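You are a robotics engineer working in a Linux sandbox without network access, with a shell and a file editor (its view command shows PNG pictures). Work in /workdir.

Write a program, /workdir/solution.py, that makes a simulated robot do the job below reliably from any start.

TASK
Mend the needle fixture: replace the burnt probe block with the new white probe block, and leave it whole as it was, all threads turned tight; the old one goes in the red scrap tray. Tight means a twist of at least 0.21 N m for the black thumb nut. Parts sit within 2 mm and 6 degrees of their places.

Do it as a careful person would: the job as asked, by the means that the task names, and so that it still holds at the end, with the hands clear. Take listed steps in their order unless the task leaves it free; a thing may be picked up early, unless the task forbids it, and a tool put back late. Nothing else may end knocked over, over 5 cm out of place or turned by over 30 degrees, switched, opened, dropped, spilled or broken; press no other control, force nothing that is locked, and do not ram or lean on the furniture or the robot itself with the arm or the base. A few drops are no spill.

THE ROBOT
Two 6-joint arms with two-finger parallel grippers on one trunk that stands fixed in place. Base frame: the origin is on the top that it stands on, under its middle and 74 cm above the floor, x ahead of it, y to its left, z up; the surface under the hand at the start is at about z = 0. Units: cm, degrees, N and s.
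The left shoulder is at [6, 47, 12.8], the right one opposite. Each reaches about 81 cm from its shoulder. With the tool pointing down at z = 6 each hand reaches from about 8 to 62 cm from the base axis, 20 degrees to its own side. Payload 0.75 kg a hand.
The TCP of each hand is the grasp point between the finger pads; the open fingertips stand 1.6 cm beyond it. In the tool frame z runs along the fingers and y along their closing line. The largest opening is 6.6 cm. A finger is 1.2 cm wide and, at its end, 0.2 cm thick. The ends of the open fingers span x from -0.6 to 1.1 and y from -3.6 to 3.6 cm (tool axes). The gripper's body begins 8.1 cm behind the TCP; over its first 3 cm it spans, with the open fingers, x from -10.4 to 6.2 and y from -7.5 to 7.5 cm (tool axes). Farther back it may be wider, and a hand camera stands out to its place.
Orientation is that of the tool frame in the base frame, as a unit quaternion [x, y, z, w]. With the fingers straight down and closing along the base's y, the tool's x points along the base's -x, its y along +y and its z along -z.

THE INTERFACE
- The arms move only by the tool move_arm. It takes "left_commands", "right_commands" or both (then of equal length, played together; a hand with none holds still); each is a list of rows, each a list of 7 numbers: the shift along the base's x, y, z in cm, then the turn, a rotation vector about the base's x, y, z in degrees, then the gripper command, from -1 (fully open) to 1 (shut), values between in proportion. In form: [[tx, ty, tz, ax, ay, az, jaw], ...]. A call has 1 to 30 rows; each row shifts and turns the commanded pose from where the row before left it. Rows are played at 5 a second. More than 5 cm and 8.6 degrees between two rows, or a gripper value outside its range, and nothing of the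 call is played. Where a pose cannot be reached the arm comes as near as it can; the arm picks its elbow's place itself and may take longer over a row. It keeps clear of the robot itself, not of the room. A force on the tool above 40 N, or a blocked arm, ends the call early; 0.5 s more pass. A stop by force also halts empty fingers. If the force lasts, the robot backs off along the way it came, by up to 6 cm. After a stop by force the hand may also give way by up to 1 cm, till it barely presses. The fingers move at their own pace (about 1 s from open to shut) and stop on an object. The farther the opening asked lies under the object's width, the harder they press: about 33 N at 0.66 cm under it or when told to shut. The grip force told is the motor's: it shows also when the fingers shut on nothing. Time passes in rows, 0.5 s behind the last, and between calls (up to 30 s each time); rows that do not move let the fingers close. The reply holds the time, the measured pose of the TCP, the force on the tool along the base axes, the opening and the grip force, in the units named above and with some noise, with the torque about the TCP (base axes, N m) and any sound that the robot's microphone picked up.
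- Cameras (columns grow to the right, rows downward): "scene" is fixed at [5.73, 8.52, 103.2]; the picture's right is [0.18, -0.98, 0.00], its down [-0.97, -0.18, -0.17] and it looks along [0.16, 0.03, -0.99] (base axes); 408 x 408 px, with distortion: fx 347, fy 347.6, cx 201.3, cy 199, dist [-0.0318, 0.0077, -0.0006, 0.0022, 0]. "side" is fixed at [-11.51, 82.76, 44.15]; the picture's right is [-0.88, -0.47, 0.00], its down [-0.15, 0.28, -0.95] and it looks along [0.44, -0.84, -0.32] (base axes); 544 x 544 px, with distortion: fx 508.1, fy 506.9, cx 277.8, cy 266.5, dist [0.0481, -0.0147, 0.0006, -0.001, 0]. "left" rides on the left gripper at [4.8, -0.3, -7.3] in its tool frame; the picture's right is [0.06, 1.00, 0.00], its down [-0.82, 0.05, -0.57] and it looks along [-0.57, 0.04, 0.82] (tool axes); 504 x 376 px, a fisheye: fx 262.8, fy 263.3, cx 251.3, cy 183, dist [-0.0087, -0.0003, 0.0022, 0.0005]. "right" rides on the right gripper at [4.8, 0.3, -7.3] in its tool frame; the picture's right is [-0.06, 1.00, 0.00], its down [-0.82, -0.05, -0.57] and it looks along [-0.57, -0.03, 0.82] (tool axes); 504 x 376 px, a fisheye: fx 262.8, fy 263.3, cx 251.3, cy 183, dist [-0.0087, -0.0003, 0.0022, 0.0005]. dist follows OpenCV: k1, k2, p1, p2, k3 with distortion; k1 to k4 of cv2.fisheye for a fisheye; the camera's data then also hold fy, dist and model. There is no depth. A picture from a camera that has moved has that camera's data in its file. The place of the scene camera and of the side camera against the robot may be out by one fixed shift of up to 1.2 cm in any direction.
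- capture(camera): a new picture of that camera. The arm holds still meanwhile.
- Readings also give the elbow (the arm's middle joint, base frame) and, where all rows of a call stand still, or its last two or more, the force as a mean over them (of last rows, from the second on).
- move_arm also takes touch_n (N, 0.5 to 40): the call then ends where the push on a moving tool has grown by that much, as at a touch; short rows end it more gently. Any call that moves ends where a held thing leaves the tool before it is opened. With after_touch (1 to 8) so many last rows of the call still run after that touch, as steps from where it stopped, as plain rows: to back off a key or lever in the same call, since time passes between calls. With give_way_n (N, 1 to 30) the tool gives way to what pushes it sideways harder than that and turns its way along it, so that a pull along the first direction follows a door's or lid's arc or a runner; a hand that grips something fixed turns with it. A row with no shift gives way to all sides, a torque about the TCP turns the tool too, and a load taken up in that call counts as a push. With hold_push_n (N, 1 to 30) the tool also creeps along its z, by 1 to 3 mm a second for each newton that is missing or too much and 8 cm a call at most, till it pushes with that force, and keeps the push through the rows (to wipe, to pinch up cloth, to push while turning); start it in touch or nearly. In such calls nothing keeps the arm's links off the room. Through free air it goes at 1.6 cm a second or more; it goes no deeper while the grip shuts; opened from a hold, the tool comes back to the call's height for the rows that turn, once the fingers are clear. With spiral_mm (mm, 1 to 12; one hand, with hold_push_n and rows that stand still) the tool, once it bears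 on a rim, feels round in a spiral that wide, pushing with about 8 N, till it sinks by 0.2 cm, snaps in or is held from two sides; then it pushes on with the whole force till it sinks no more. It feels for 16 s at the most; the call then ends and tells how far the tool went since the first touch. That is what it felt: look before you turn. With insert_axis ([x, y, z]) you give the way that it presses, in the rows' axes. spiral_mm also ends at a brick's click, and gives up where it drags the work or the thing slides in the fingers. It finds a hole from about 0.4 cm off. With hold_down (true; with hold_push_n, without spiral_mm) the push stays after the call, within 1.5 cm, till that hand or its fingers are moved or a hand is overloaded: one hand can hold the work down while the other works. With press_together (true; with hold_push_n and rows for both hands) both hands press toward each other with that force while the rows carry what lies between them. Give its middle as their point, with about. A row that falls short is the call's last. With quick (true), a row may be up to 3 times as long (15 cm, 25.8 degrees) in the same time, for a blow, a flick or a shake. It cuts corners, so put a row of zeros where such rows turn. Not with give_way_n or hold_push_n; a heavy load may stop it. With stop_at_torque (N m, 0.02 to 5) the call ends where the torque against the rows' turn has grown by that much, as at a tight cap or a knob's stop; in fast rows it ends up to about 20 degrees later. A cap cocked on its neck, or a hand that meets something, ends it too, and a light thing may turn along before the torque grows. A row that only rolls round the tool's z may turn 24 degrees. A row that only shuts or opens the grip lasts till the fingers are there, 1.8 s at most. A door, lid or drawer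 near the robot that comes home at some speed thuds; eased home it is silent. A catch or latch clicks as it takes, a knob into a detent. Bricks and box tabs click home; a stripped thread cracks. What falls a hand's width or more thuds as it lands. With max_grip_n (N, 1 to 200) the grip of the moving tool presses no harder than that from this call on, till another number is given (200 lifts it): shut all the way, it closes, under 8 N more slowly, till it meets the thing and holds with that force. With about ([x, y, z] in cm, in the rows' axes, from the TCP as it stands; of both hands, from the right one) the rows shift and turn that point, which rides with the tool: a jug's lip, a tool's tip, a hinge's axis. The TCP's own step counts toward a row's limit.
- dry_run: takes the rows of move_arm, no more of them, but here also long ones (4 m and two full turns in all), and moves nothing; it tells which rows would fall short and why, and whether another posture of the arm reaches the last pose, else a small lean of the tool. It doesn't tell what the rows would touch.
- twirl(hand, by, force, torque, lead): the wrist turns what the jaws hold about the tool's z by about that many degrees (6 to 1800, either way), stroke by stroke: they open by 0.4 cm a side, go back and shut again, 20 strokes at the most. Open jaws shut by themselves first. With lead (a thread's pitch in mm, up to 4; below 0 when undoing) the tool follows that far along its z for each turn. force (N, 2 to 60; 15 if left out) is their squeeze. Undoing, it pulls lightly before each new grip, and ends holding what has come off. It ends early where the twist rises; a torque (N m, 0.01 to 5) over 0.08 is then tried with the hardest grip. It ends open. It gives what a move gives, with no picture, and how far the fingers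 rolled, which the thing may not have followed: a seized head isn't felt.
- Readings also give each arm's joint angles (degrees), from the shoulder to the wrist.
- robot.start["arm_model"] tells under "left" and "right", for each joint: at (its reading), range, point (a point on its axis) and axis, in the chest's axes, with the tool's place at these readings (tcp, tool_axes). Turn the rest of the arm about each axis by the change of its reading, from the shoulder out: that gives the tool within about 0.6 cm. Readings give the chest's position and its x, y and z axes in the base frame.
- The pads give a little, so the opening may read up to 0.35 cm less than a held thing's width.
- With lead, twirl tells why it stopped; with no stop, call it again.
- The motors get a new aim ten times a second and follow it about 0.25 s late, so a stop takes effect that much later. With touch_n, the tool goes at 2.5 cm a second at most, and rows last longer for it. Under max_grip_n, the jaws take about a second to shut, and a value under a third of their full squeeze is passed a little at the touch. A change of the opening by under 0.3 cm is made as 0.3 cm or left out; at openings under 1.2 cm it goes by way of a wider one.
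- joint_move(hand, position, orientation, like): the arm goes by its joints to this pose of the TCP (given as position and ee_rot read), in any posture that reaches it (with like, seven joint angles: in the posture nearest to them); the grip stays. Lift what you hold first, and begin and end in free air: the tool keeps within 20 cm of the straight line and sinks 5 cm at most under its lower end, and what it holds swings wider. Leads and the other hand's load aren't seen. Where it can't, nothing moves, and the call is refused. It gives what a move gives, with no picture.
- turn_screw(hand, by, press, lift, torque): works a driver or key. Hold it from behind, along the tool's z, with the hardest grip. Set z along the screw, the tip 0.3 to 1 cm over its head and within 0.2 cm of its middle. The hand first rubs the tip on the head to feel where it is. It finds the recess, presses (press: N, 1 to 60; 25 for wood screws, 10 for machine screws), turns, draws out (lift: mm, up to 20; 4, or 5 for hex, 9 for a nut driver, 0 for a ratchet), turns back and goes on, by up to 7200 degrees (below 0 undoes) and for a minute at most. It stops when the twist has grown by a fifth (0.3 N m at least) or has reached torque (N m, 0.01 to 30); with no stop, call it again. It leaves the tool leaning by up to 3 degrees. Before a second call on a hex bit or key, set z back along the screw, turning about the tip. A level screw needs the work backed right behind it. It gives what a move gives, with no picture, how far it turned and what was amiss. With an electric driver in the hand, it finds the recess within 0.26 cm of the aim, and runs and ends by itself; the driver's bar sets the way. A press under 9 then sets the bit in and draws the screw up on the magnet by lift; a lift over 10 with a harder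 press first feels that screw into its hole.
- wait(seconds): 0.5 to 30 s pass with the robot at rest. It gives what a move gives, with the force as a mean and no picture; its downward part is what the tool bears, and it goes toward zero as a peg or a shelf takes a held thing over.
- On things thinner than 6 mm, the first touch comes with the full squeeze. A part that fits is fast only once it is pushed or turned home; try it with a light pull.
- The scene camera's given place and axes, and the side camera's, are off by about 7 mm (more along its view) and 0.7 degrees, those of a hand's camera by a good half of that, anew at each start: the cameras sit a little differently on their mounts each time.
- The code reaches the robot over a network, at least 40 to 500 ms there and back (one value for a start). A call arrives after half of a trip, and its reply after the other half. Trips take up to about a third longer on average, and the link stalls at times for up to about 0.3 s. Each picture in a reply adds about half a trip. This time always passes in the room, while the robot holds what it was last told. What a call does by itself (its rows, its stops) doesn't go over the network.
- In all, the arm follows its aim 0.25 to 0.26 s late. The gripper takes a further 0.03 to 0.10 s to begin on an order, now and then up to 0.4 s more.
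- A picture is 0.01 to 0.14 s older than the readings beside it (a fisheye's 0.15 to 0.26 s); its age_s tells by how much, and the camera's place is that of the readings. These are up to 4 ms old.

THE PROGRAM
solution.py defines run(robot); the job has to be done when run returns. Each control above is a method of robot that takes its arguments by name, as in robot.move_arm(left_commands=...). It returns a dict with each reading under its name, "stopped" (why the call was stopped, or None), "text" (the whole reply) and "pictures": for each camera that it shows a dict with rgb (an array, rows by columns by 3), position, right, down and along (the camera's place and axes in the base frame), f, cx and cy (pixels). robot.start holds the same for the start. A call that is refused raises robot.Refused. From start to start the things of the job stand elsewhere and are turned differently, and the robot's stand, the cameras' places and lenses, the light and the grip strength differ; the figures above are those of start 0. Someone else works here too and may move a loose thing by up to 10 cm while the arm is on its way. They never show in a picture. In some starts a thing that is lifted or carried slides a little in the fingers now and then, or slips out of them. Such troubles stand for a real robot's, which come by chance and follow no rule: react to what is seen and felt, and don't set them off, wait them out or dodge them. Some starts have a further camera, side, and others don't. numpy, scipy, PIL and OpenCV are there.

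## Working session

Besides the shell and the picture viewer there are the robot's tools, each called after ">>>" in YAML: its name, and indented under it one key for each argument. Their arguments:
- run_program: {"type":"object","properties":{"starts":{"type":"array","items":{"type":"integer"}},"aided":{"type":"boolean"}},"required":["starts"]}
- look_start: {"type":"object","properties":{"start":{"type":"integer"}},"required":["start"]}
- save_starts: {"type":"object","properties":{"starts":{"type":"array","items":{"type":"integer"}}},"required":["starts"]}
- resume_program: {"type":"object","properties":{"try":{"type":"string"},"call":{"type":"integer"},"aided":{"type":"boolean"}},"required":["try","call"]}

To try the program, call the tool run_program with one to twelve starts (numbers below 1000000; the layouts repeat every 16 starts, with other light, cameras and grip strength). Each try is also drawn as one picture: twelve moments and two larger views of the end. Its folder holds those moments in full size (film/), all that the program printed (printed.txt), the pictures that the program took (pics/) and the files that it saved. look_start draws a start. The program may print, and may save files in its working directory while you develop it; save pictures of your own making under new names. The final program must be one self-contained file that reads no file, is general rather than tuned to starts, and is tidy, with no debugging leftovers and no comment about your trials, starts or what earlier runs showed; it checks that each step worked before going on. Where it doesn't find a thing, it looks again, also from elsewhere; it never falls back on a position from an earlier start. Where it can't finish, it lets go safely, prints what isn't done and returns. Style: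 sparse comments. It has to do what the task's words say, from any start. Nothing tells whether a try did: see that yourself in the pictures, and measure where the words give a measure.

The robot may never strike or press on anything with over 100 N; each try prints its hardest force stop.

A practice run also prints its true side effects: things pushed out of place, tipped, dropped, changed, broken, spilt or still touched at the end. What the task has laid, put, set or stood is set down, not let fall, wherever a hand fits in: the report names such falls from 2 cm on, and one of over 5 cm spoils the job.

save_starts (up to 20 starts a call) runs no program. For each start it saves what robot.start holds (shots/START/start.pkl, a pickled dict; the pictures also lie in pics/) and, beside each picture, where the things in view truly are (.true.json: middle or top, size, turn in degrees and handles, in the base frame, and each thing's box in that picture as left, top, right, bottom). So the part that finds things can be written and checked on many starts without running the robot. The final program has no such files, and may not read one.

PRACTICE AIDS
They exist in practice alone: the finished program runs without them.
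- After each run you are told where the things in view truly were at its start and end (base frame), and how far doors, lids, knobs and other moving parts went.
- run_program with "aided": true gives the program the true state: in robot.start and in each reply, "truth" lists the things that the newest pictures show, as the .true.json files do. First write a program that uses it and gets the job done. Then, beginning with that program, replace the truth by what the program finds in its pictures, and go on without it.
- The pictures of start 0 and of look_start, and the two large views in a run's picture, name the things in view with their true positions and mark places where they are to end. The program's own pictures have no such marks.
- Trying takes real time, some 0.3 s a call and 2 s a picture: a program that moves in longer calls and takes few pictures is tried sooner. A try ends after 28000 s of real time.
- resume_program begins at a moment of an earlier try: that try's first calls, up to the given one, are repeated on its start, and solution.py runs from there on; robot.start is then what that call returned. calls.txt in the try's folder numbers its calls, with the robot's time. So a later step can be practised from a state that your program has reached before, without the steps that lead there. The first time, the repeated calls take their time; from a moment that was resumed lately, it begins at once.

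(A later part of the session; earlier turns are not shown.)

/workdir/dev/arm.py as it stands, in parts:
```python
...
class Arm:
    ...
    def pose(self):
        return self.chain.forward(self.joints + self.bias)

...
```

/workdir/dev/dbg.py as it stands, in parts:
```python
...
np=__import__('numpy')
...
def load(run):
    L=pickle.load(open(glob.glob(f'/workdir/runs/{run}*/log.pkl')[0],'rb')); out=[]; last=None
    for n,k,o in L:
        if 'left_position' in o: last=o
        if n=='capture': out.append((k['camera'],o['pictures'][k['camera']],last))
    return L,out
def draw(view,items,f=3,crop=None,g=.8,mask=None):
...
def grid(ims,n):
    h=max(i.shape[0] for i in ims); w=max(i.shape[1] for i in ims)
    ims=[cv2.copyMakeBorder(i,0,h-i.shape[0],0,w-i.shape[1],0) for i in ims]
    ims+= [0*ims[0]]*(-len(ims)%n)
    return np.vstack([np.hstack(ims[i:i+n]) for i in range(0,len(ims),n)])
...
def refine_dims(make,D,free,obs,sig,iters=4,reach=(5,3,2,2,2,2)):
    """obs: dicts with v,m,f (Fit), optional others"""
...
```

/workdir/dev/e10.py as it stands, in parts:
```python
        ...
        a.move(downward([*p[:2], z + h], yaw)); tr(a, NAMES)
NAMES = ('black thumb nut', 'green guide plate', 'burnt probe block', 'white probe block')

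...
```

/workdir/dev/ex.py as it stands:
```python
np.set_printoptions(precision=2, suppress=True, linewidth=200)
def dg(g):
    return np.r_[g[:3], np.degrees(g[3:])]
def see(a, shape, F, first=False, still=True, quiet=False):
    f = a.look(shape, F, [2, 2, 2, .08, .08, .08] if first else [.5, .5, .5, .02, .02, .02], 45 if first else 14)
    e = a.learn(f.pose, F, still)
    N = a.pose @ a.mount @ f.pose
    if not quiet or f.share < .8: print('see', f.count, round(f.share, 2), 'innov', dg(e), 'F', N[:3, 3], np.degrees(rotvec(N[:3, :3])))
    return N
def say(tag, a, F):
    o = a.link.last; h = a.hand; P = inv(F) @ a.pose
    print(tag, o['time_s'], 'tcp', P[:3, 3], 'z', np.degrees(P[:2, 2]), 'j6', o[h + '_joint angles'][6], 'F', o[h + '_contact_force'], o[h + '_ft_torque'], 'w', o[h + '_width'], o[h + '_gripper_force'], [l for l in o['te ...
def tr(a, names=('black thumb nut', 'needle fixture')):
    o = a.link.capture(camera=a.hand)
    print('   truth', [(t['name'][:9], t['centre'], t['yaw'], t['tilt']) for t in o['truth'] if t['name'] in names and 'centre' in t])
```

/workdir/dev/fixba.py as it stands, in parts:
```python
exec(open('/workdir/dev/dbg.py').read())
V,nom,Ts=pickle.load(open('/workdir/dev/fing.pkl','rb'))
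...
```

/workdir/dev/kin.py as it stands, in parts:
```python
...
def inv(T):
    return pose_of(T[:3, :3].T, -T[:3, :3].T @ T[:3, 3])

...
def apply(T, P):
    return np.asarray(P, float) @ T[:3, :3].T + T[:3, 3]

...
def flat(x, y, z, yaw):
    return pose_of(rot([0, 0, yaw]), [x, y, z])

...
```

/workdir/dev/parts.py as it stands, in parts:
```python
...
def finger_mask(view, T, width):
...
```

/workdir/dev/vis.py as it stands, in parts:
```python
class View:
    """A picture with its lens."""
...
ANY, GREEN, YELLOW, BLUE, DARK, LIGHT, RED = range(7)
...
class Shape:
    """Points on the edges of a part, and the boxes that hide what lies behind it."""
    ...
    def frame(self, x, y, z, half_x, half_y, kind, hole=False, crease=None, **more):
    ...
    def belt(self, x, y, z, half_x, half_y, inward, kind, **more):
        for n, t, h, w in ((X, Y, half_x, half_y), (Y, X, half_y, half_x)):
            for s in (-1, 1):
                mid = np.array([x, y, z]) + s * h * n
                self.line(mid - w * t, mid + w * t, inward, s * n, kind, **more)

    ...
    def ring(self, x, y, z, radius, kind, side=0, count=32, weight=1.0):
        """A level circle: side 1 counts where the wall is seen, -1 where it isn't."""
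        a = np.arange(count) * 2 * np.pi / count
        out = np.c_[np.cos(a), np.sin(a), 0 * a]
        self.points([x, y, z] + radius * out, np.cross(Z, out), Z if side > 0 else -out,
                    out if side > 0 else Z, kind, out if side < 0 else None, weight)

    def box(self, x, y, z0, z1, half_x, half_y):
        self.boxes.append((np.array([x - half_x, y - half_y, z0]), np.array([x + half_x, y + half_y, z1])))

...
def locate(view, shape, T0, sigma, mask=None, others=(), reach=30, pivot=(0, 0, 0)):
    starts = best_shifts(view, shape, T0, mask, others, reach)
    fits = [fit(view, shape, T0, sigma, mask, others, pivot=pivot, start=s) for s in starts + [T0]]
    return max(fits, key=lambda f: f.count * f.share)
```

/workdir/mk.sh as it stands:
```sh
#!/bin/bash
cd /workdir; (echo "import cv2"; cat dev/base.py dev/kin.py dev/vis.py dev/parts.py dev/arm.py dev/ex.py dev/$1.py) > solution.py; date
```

View /workdir/tmp/a.png

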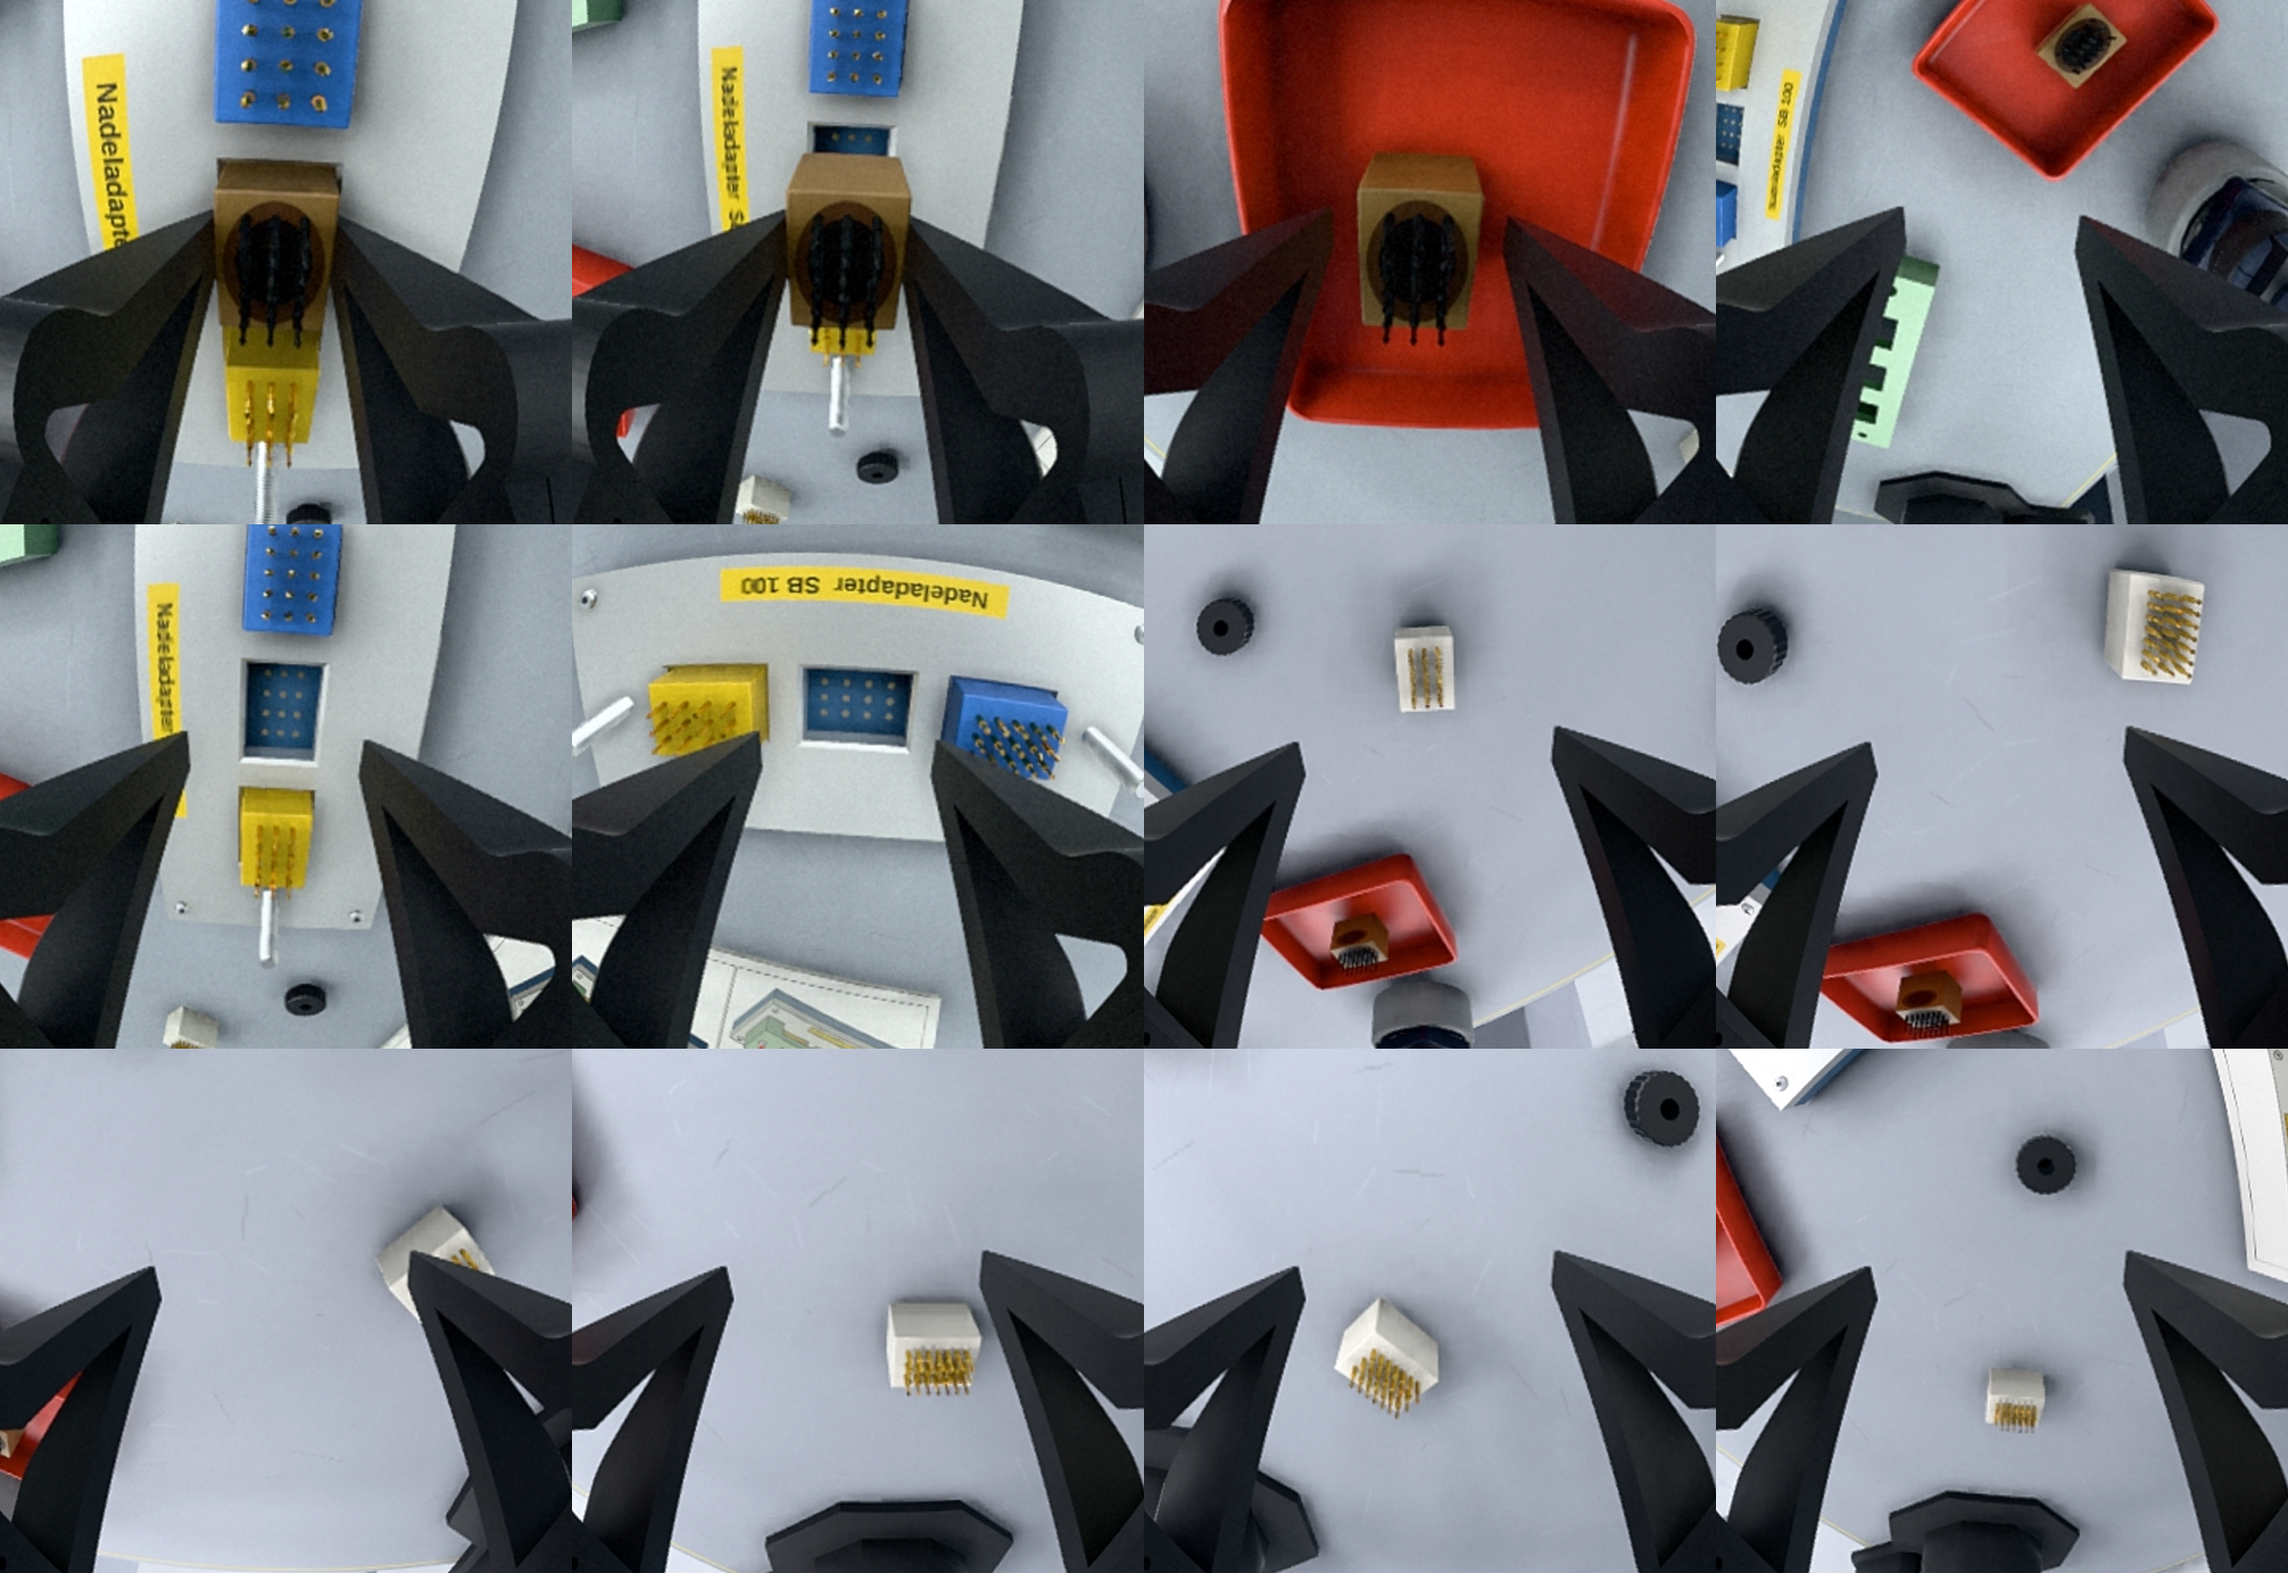

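```bash
cd /workdir && cat > dev/t.py <<'E'
exec(open('/workdir/dev/dbg.py').read())
ims=[]
for s in range(16):
    T={}
    for f in glob.glob(f'/workdir/shots/{s}/pics/*.true.json')+glob.glob(f'/workdir/shots/{s+16}/pics/*.true.json'):
        for t in json.load(open(f))['things']:
            if 'centre' in t: T[t['name']]=t
    p=T['green guide plate']; F=flat(*p['centre'][:2],0,np.radians(p['yaw']))
    d=lambda c:'%2.0f/%2.0f'%(np.hypot(c[0]-6,c[1]-47),np.hypot(c[0]-6,c[1]+47))
    w=T.get('white probe block'); tr=T.get('red scrap tray'); lf=T['fixture leaflet']
    print(s,'pocket',p['centre'][:2],p['yaw'],d(F[:2,3]),'nutL',d(apply(F,[-8.8,0,0])),'nutR',d(apply(F,[8.8,0,0])),'white',w and d(w['centre']),'tray',tr and d(tr['centre']))
    k=4; im=np.full((90*k,75*k,3),255,np.uint8); px=lambda P:np.int32([[(45-q[1])*k*.83,(70-q[0])*k] for q in P])
    im=np.full((80*k,100*k,3),255,np.uint8); px=lambda P:np.int32([[(50-q[1])*k,(70-q[0])*k] for q in P])
    for t,c in ((T['needle fixture'],(0,160,0)),(w,(0,0,0)),(tr,(0,0,255)),(lf,(200,100,0))):
        if t: cv2.polylines(im,[px(apply(flat(*t['centre'][:2],0,np.radians(t['yaw'])),np.array([[1,1,0],[1,-1,0],[-1,-1,0],[-1,1,0]])*np.array(t['size'])/2))],True,c,2)
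    for y in (47,-47):
        for r in (55,58.5): cv2.circle(im,tuple(px([[6,y]])[0].tolist()),int(r*k),(150,150,150),1)
        cv2.circle(im,tuple(px([[6,y]])[0].tolist()),10*k,(50,50,50),1)
    cv2.circle(im,tuple(px([[0,0]])[0].tolist()),5*k,(50,50,50),2); cv2.putText(im,str(s),(5,25),0,.8,(0,0,0),2); im[:,0]=0; im[0]=0
    ims.append(im)
cv2.imwrite('/workdir/tmp/a.png',grid(ims,4))
E
python3 dev/t.py
```

```text
0 pocket [27.7, 20.5] -90.0 34/71 nutL 28/79 nutR 41/63 white 49/50 tray 71/29
1 pocket [34.6, 8.3] -101.0 48/62 nutL 43/71 nutR 54/54 white 71/25 tray 56/41
2 pocket [31.3, 3.8] -90.0 50/57 nutL 43/65 nutR 58/49 white 73/30 tray 54/41
3 pocket [29.7, 7.6] -97.0 46/60 nutL 39/68 nutR 53/51 white 66/32 tray 59/35
4 pocket [33.6, 5.8] -92.0 50/60 nutL 43/68 nutR 57/52 white 66/37 tray 52/46
5 pocket [33.8, 1.5] -98.0 53/56 nutL 47/64 nutR 60/48 white 74/37 tray 63/33
6 pocket [21.8, 13.5] -104.0 37/63 nutL 31/71 nutR 44/54 white 63/40 tray 61/33
7 pocket [36.3, 2.5] -85.0 54/58 nutL 46/65 nutR 62/51 white 64/40 tray 47/48
8 pocket [35.4, 15.2] -102.0 43/69 nutL 39/77 nutR 49/60 white 54/44 tray 40/56
9 pocket [26.8, 15.2] -56.0 38/66 nutL 29/71 nutR 47/61 white 59/45 tray 60/36
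10 pocket [35.4, 10.3] -92.0 47/64 nutL 41/72 nutR 54/57 white 75/20 tray 67/37
11 pocket [33.4, 22.5] -120.0 37/75 nutL 36/83 nutR 40/66 white 58/42 tray 52/54
12 pocket [37.7, 10.8] -80.0 48/66 nutL 41/73 nutR 56/59 white 57/45 tray 37/61
13 pocket [28.1, 8.6] -135.0 44/60 nutL 43/68 nutR 47/52 white 72/26 tray 69/42
14 pocket [28.7, 15.5] -131.0 39/66 nutL 38/75 nutR 42/58 white 69/35 tray 63/31
15 pocket [34.0, -3.0] -94.0 57/52 nutL 50/60 nutR 65/45 white 58/36 tray 54/43
```

View /workdir/tmp/a.png

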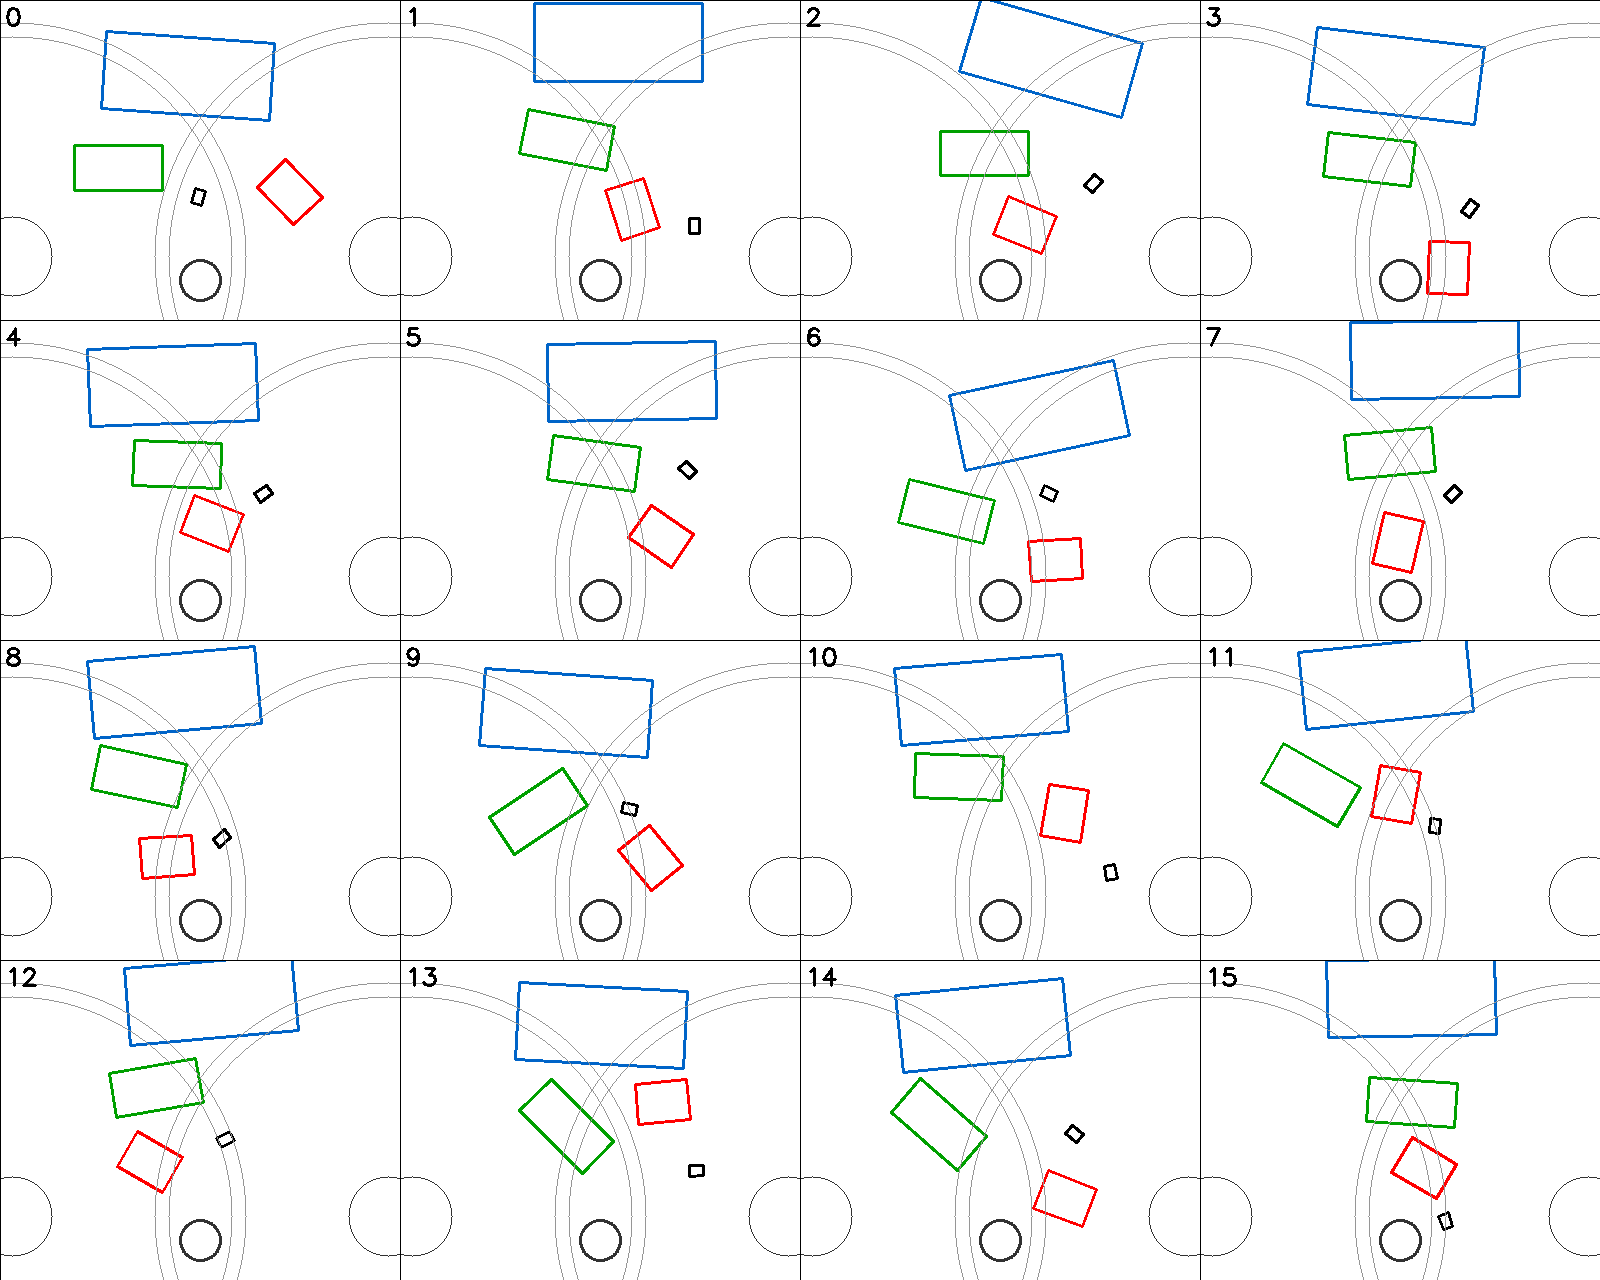

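```bash
cd /workdir && cat > dev/dims2.py <<'E'
exec(open('/workdir/dev/dbg.py').read()); exec(open('/workdir/dev/parts.py').read()); exec(open('/workdir/dev/arm.py').read())
class Lk: pass
def restore(path):
    u = pickle.Unpickler(open(path, 'rb')); u.persistent_load = lambda i: Lk() if i == 'link' else globals()[i]
    return u.load()
L,R,F=restore('/workdir/runs/014_start2/mark_end.pkl')
arms={'left':L,'right':R}
def ob(c):
    a=arms[c[0]]; a.link.last=c[2]; v=View(c[1]); return dict(v=v,eye=a.pose@a.mount,m=finger_mask(v,inv(a.mount),a.width),a=a)
c13=load('013_start2')[1]; c14=load('014_start2')[1]
def open_fix(D):
    s=Shape()
    s.frame(0,0,3,11,5.2,ANY); s.belt(0,0,1.8,11,5.2,-Z,BLUE); s.frame(0,-4.18,3,4.57,.53,YELLOW); s.box(0,0,0,3,11,5.2)
    for i in (-1,1):
        s.frame(i*5,0,D['bt'],D['bx'],D['by'],YELLOW if i>0 else BLUE,crease=ANY); s.box(i*5,0,3,D['bt'],1.8,1.3); s.box(i*5,0,4.6,5.9,1.3,.75)
        s.box(i*8.8,0,3,7,.3,.3)
        s.ring(i*8.8,0,D['st'],D['sr'],ANY,count=12)
        for j in (-1,1): s.ring(i*D['cx'],j*D['cy'],D['cz'],D['cr'],DARK,count=10)
    s.frame(0,0,3,D['px'],D['py'],ANY,hole=True)
    return s
if __name__=='__main__':
    D=dict(bt=4.6,bx=1.8,by=1.3,st=7.,sr=.25,cx=10.,cy=4.2,cz=3.15,cr=.15,px=1.95,py=1.45)
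    obs=[ob(c14[i]) for i in (12,13,14,15,16)]
    sig=[1,1,1,.05,.05,.05]
    for o in obs: o['f']=locate(o['v'],open_fix(D),inv(o['eye'])@F,sig,o['m'],reach=14); print(o['f'].count,o['f'].share)
    D=refine_dims(open_fix,D,list(D),obs,sig,iters=5)
    cv2.imwrite('/workdir/tmp/a.png',grid([draw(o['v'],[(open_fix(D),o['f'].pose,o['m'])],3,crop=(80,0,420,280)) for o in obs[:4]],2))
E
python3 dev/dims2.py
```

```text
361 0.8613138686131386
238 0.851520572450805
176 0.8282352941176471
306 0.8772727272727273
193 0.7409638554216867
0 0.296 {'bt': 4.517, 'bx': 1.801, 'by': 1.3, 'st': 6.976, 'sr': 0.295, 'cx': 9.978, 'cy': 4.259, 'cz': 3.262, 'cr': 0.139, 'px': 1.888, 'py': 1.395}
1 0.225 {'bt': 4.5, 'bx': 1.799, 'by': 1.296, 'st': 6.976, 'sr': 0.3, 'cx': 9.982, 'cy': 4.284, 'cz': 3.271, 'cr': 0.123, 'px': 1.876, 'py': 1.346}
2 0.215 {'bt': 4.492, 'bx': 1.799, 'by': 1.294, 'st': 6.98, 'sr': 0.3, 'cx': 9.982, 'cy': 4.289, 'cz': 3.276, 'cr': 0.12, 'px': 1.875, 'py': 1.329}
3 0.203 {'bt': 4.487, 'bx': 1.798, 'by': 1.292, 'st': 6.981, 'sr': 0.3, 'cx': 9.98, 'cy': 4.291, 'cz': 3.279, 'cr': 0.119, 'px': 1.875, 'py': 1.313}
4 0.198 {'bt': 4.485, 'bx': 1.798, 'by': 1.289, 'st': 6.981, 'sr': 0.302, 'cx': 9.979, 'cy': 4.292, 'cz': 3.278, 'cr': 0.118, 'px': 1.874, 'py': 1.304}
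```

View /workdir/tmp/a.png

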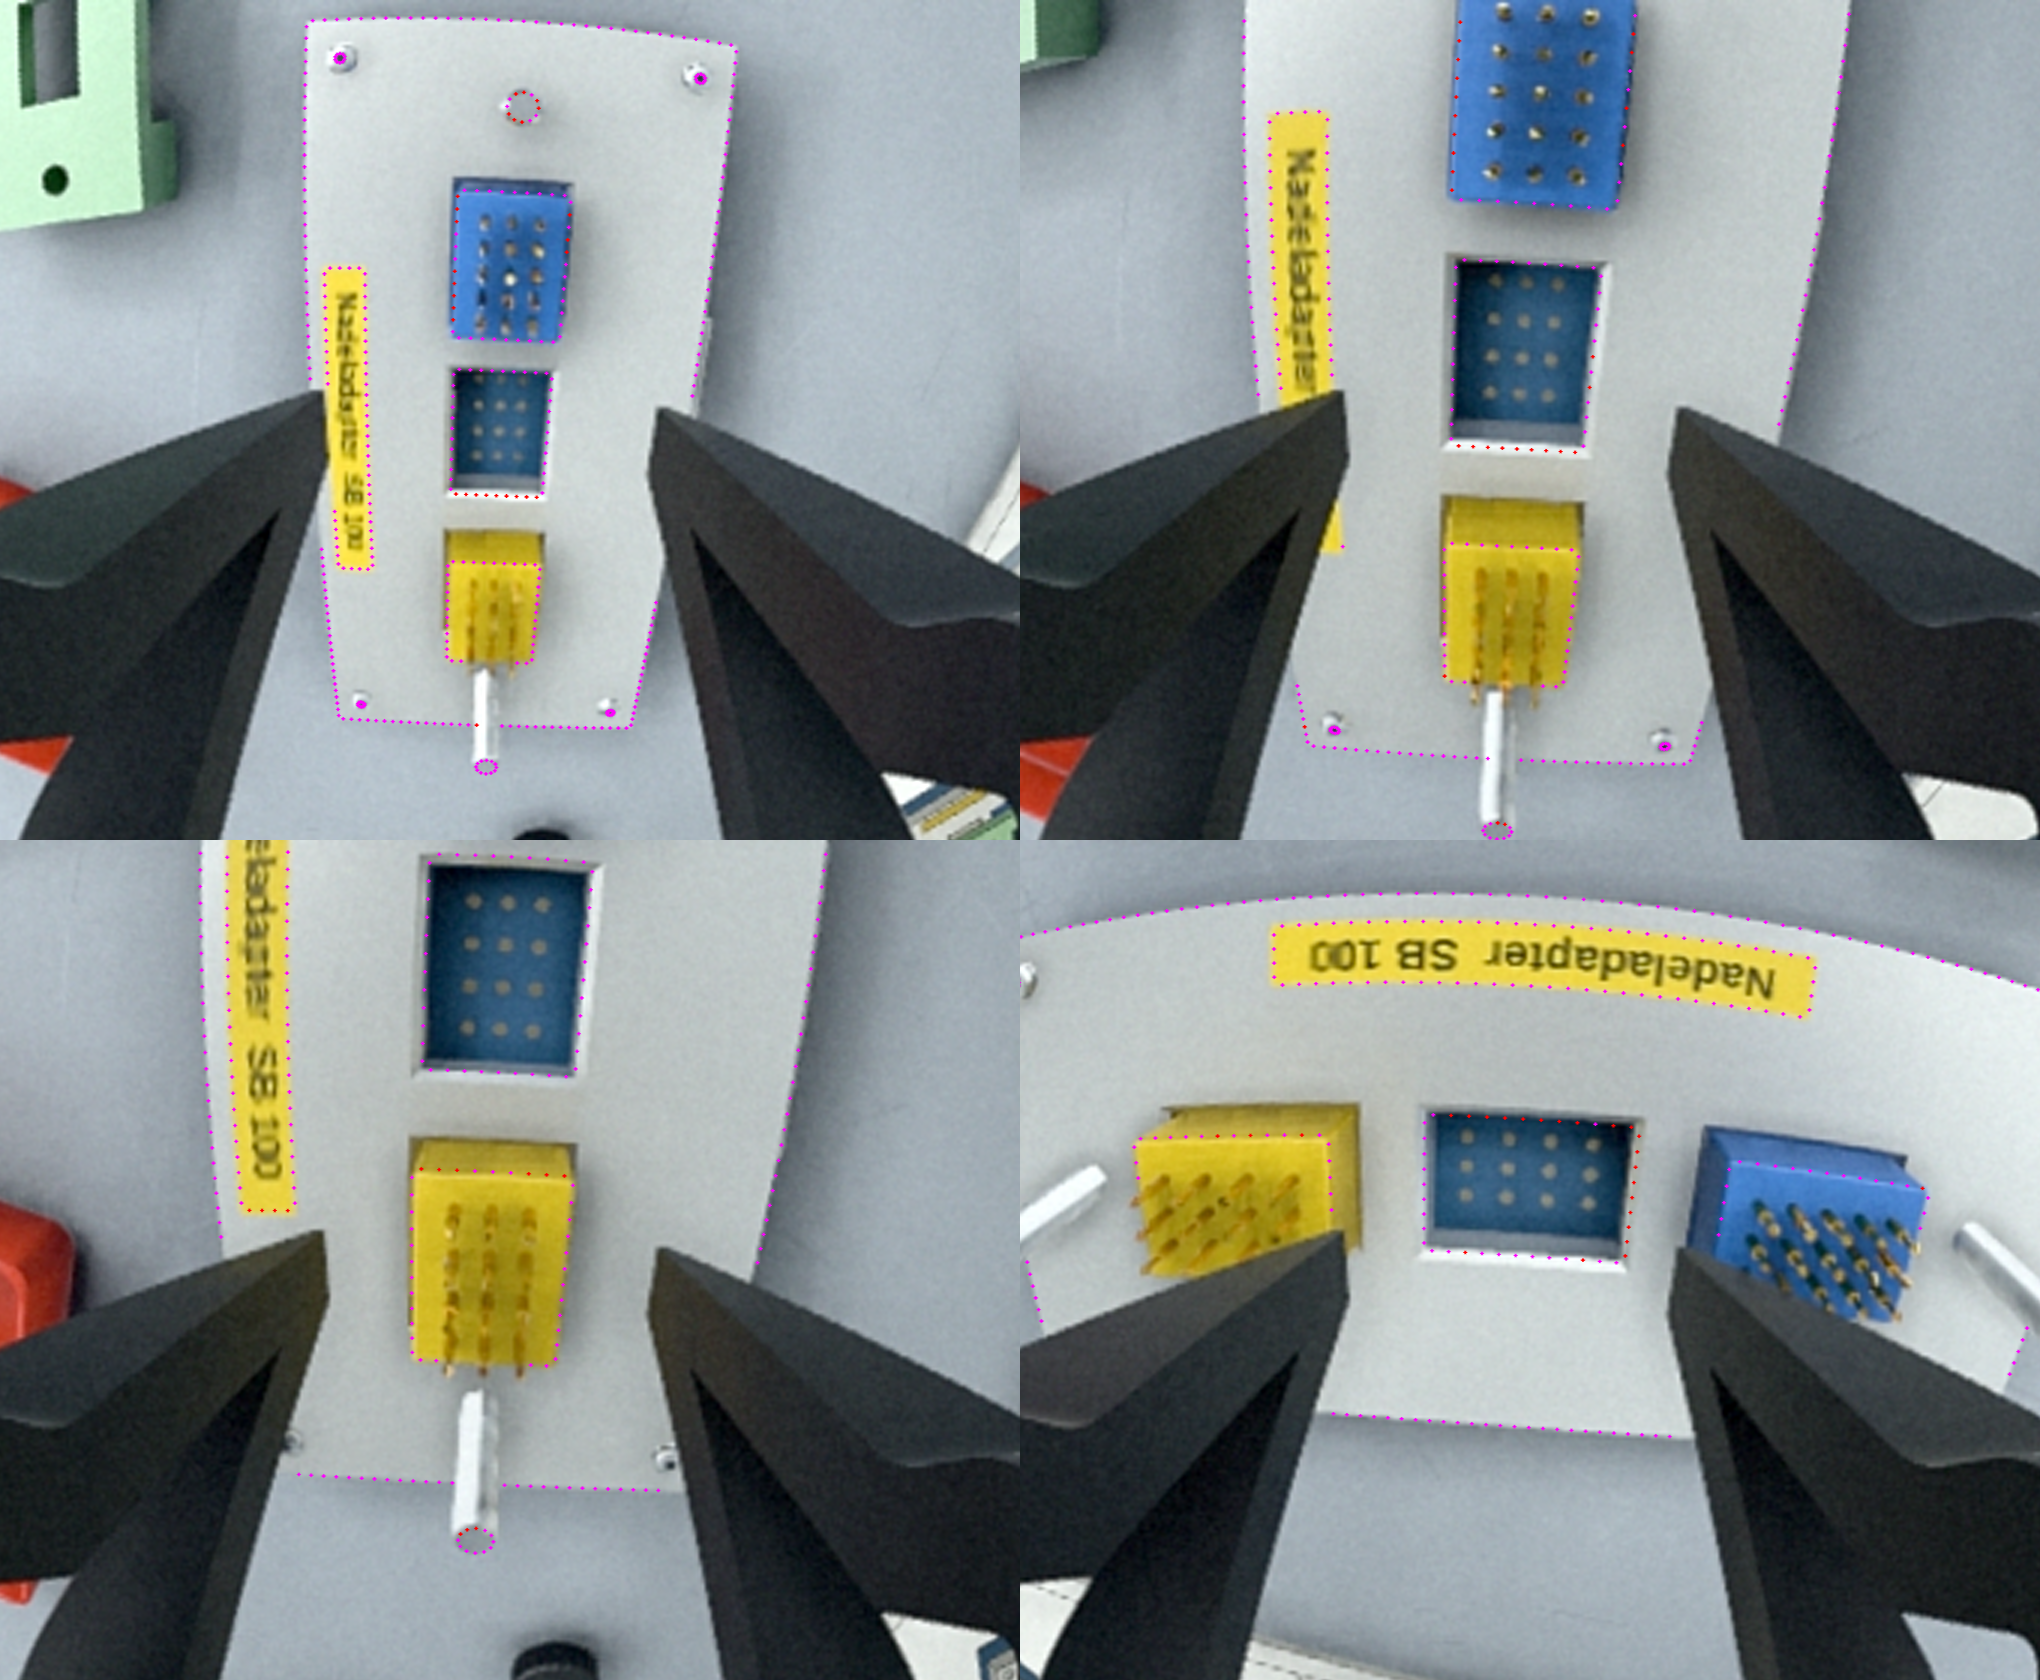

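```bash
cd /workdir/dev; ls; cat mk.sh; cat base.py; cat kin.py
```

```text
an1.py
arm.py
base.py
dbg.py
dims2.py
e1.py
e10.py
e2.py
e3.py
e4.py
e5.py
e6.py
e7.py
e8.py
e9.py
ex.py
fing.pkl
fing.py
fing2.py
fixba.py
kin.py
parts.py
t.py
vis.py
import pickle, time
import numpy as np
from scipy.spatial.transform import Rotation as Rot

class Log:
    def __init__(s, robot):
        s.r = robot; s.start = robot.start; s.Refused = robot.Refused; s.log = [('start', {}, robot.start)]; s.last = robot.start
    def __getattr__(s, name):
        def f(**k):
            try:
                out = getattr(s.r, name)(**k)
            except s.Refused as e:
                print('REFUSED', name, e); raise
            s.log.append((name, k, out))
            if 'left_position' in out: s.last = out
            return out
        return f
    def save(s):
        pickle.dump(s.log, open('log.pkl', 'wb'))

    def mark(s, name, state):
        import copyreg, io
        f = io.BytesIO(); p = pickle.Pickler(f); p.persistent_id = lambda o: 'link' if o is s else (o.__name__ if isinstance(o, type) and globals().get(o.__name__) is o else None)
        p.dump(state); open(f'mark_{name}.pkl', 'wb').write(f.getvalue())
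        print('MARK', name, 'call', s.before + len(s.log) - 1)
    def restore(s, path):
        u = pickle.Unpickler(open(path, 'rb')); u.persistent_load = lambda i: s if i == 'link' else globals()[i]
        return u.load()
    before = 0

def thing(o, name):
    return [t for t in o['truth'] if t['name'] == name and 'centre' in t]
def pose_of(R, p):
    T = np.eye(4)
    T[:3, :3], T[:3, 3] = R, p
    return T

def inv(T):
    return pose_of(T[:3, :3].T, -T[:3, :3].T @ T[:3, 3])

def rot(v):
    return cv2.Rodrigues(np.asarray(v, float))[0]

def rotvec(R):
    return Rot.from_matrix(R).as_rotvec()

def apply(T, P):
    return np.asarray(P, float) @ T[:3, :3].T + T[:3, 3]

def gap(A, B):
    return np.r_[A[:3, 3] - B[:3, 3], rotvec(A[:3, :3] @ B[:3, :3].T)]

def flat(x, y, z, yaw):
    return pose_of(rot([0, 0, yaw]), [x, y, z])

def downward(p, yaw):
    return pose_of(rot([0, 0, yaw]) @ np.diag([-1., 1, -1]), p)

class Chain:
    def __init__(self, start, hand):
        m = start['arm_model'][hand]
        keep = [i for i, a in enumerate(m['axis']) if np.any(a)]
        self.keep = keep
        chest = np.array(start['chest position'])
        self.at = np.radians(m['at'])[keep]
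        self.range = np.radians(m['range'])[keep]
        self.point = np.array(m['point'])[keep] + chest
        self.axis = np.array(m['axis'])[keep]
        self.axis /= np.linalg.norm(self.axis, axis=1)[:, None]
        self.tool = pose_of(Rot.from_matrix(np.array(m['tool_axes']).T).as_matrix(), np.array(m['tcp']) + chest)

    def frames(self, q):
        T, pts, axes = np.eye(4), [], []
        for p, a, d in zip(self.point, self.axis, q - self.at):
            pts.append(apply(T, p))
            axes.append(T[:3, :3] @ a)
            R = rot(a * d)
            T = T @ pose_of(R, p - R @ p)
        return T @ self.tool, np.array(pts), np.array(axes)

    def forward(self, q):
        return self.frames(q)[0]

    def jacobian(self, q):
        T, pts, axes = self.frames(q)
        return T, np.vstack([np.cross(axes, T[:3, 3] - pts).T, axes.T])

    def solve(self, T, q):
        q = np.array(q, float)
        for _ in range(40):
            F, J = self.jacobian(q)
            e = gap(T, F)
            if np.abs(e * [1, 1, 1, 30, 30, 30]).max() < 1e-3:
                break
            J, e = J * np.c_[[1, 1, 1, 30, 30, 30]], e * [1, 1, 1, 30, 30, 30]
            d = np.linalg.solve(J.T @ J + 0.05 * np.eye(6), J.T @ e)
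            q += d * min(1, 0.4 / np.abs(d).max())
        return qcat: mk.sh: No such file or directory
```

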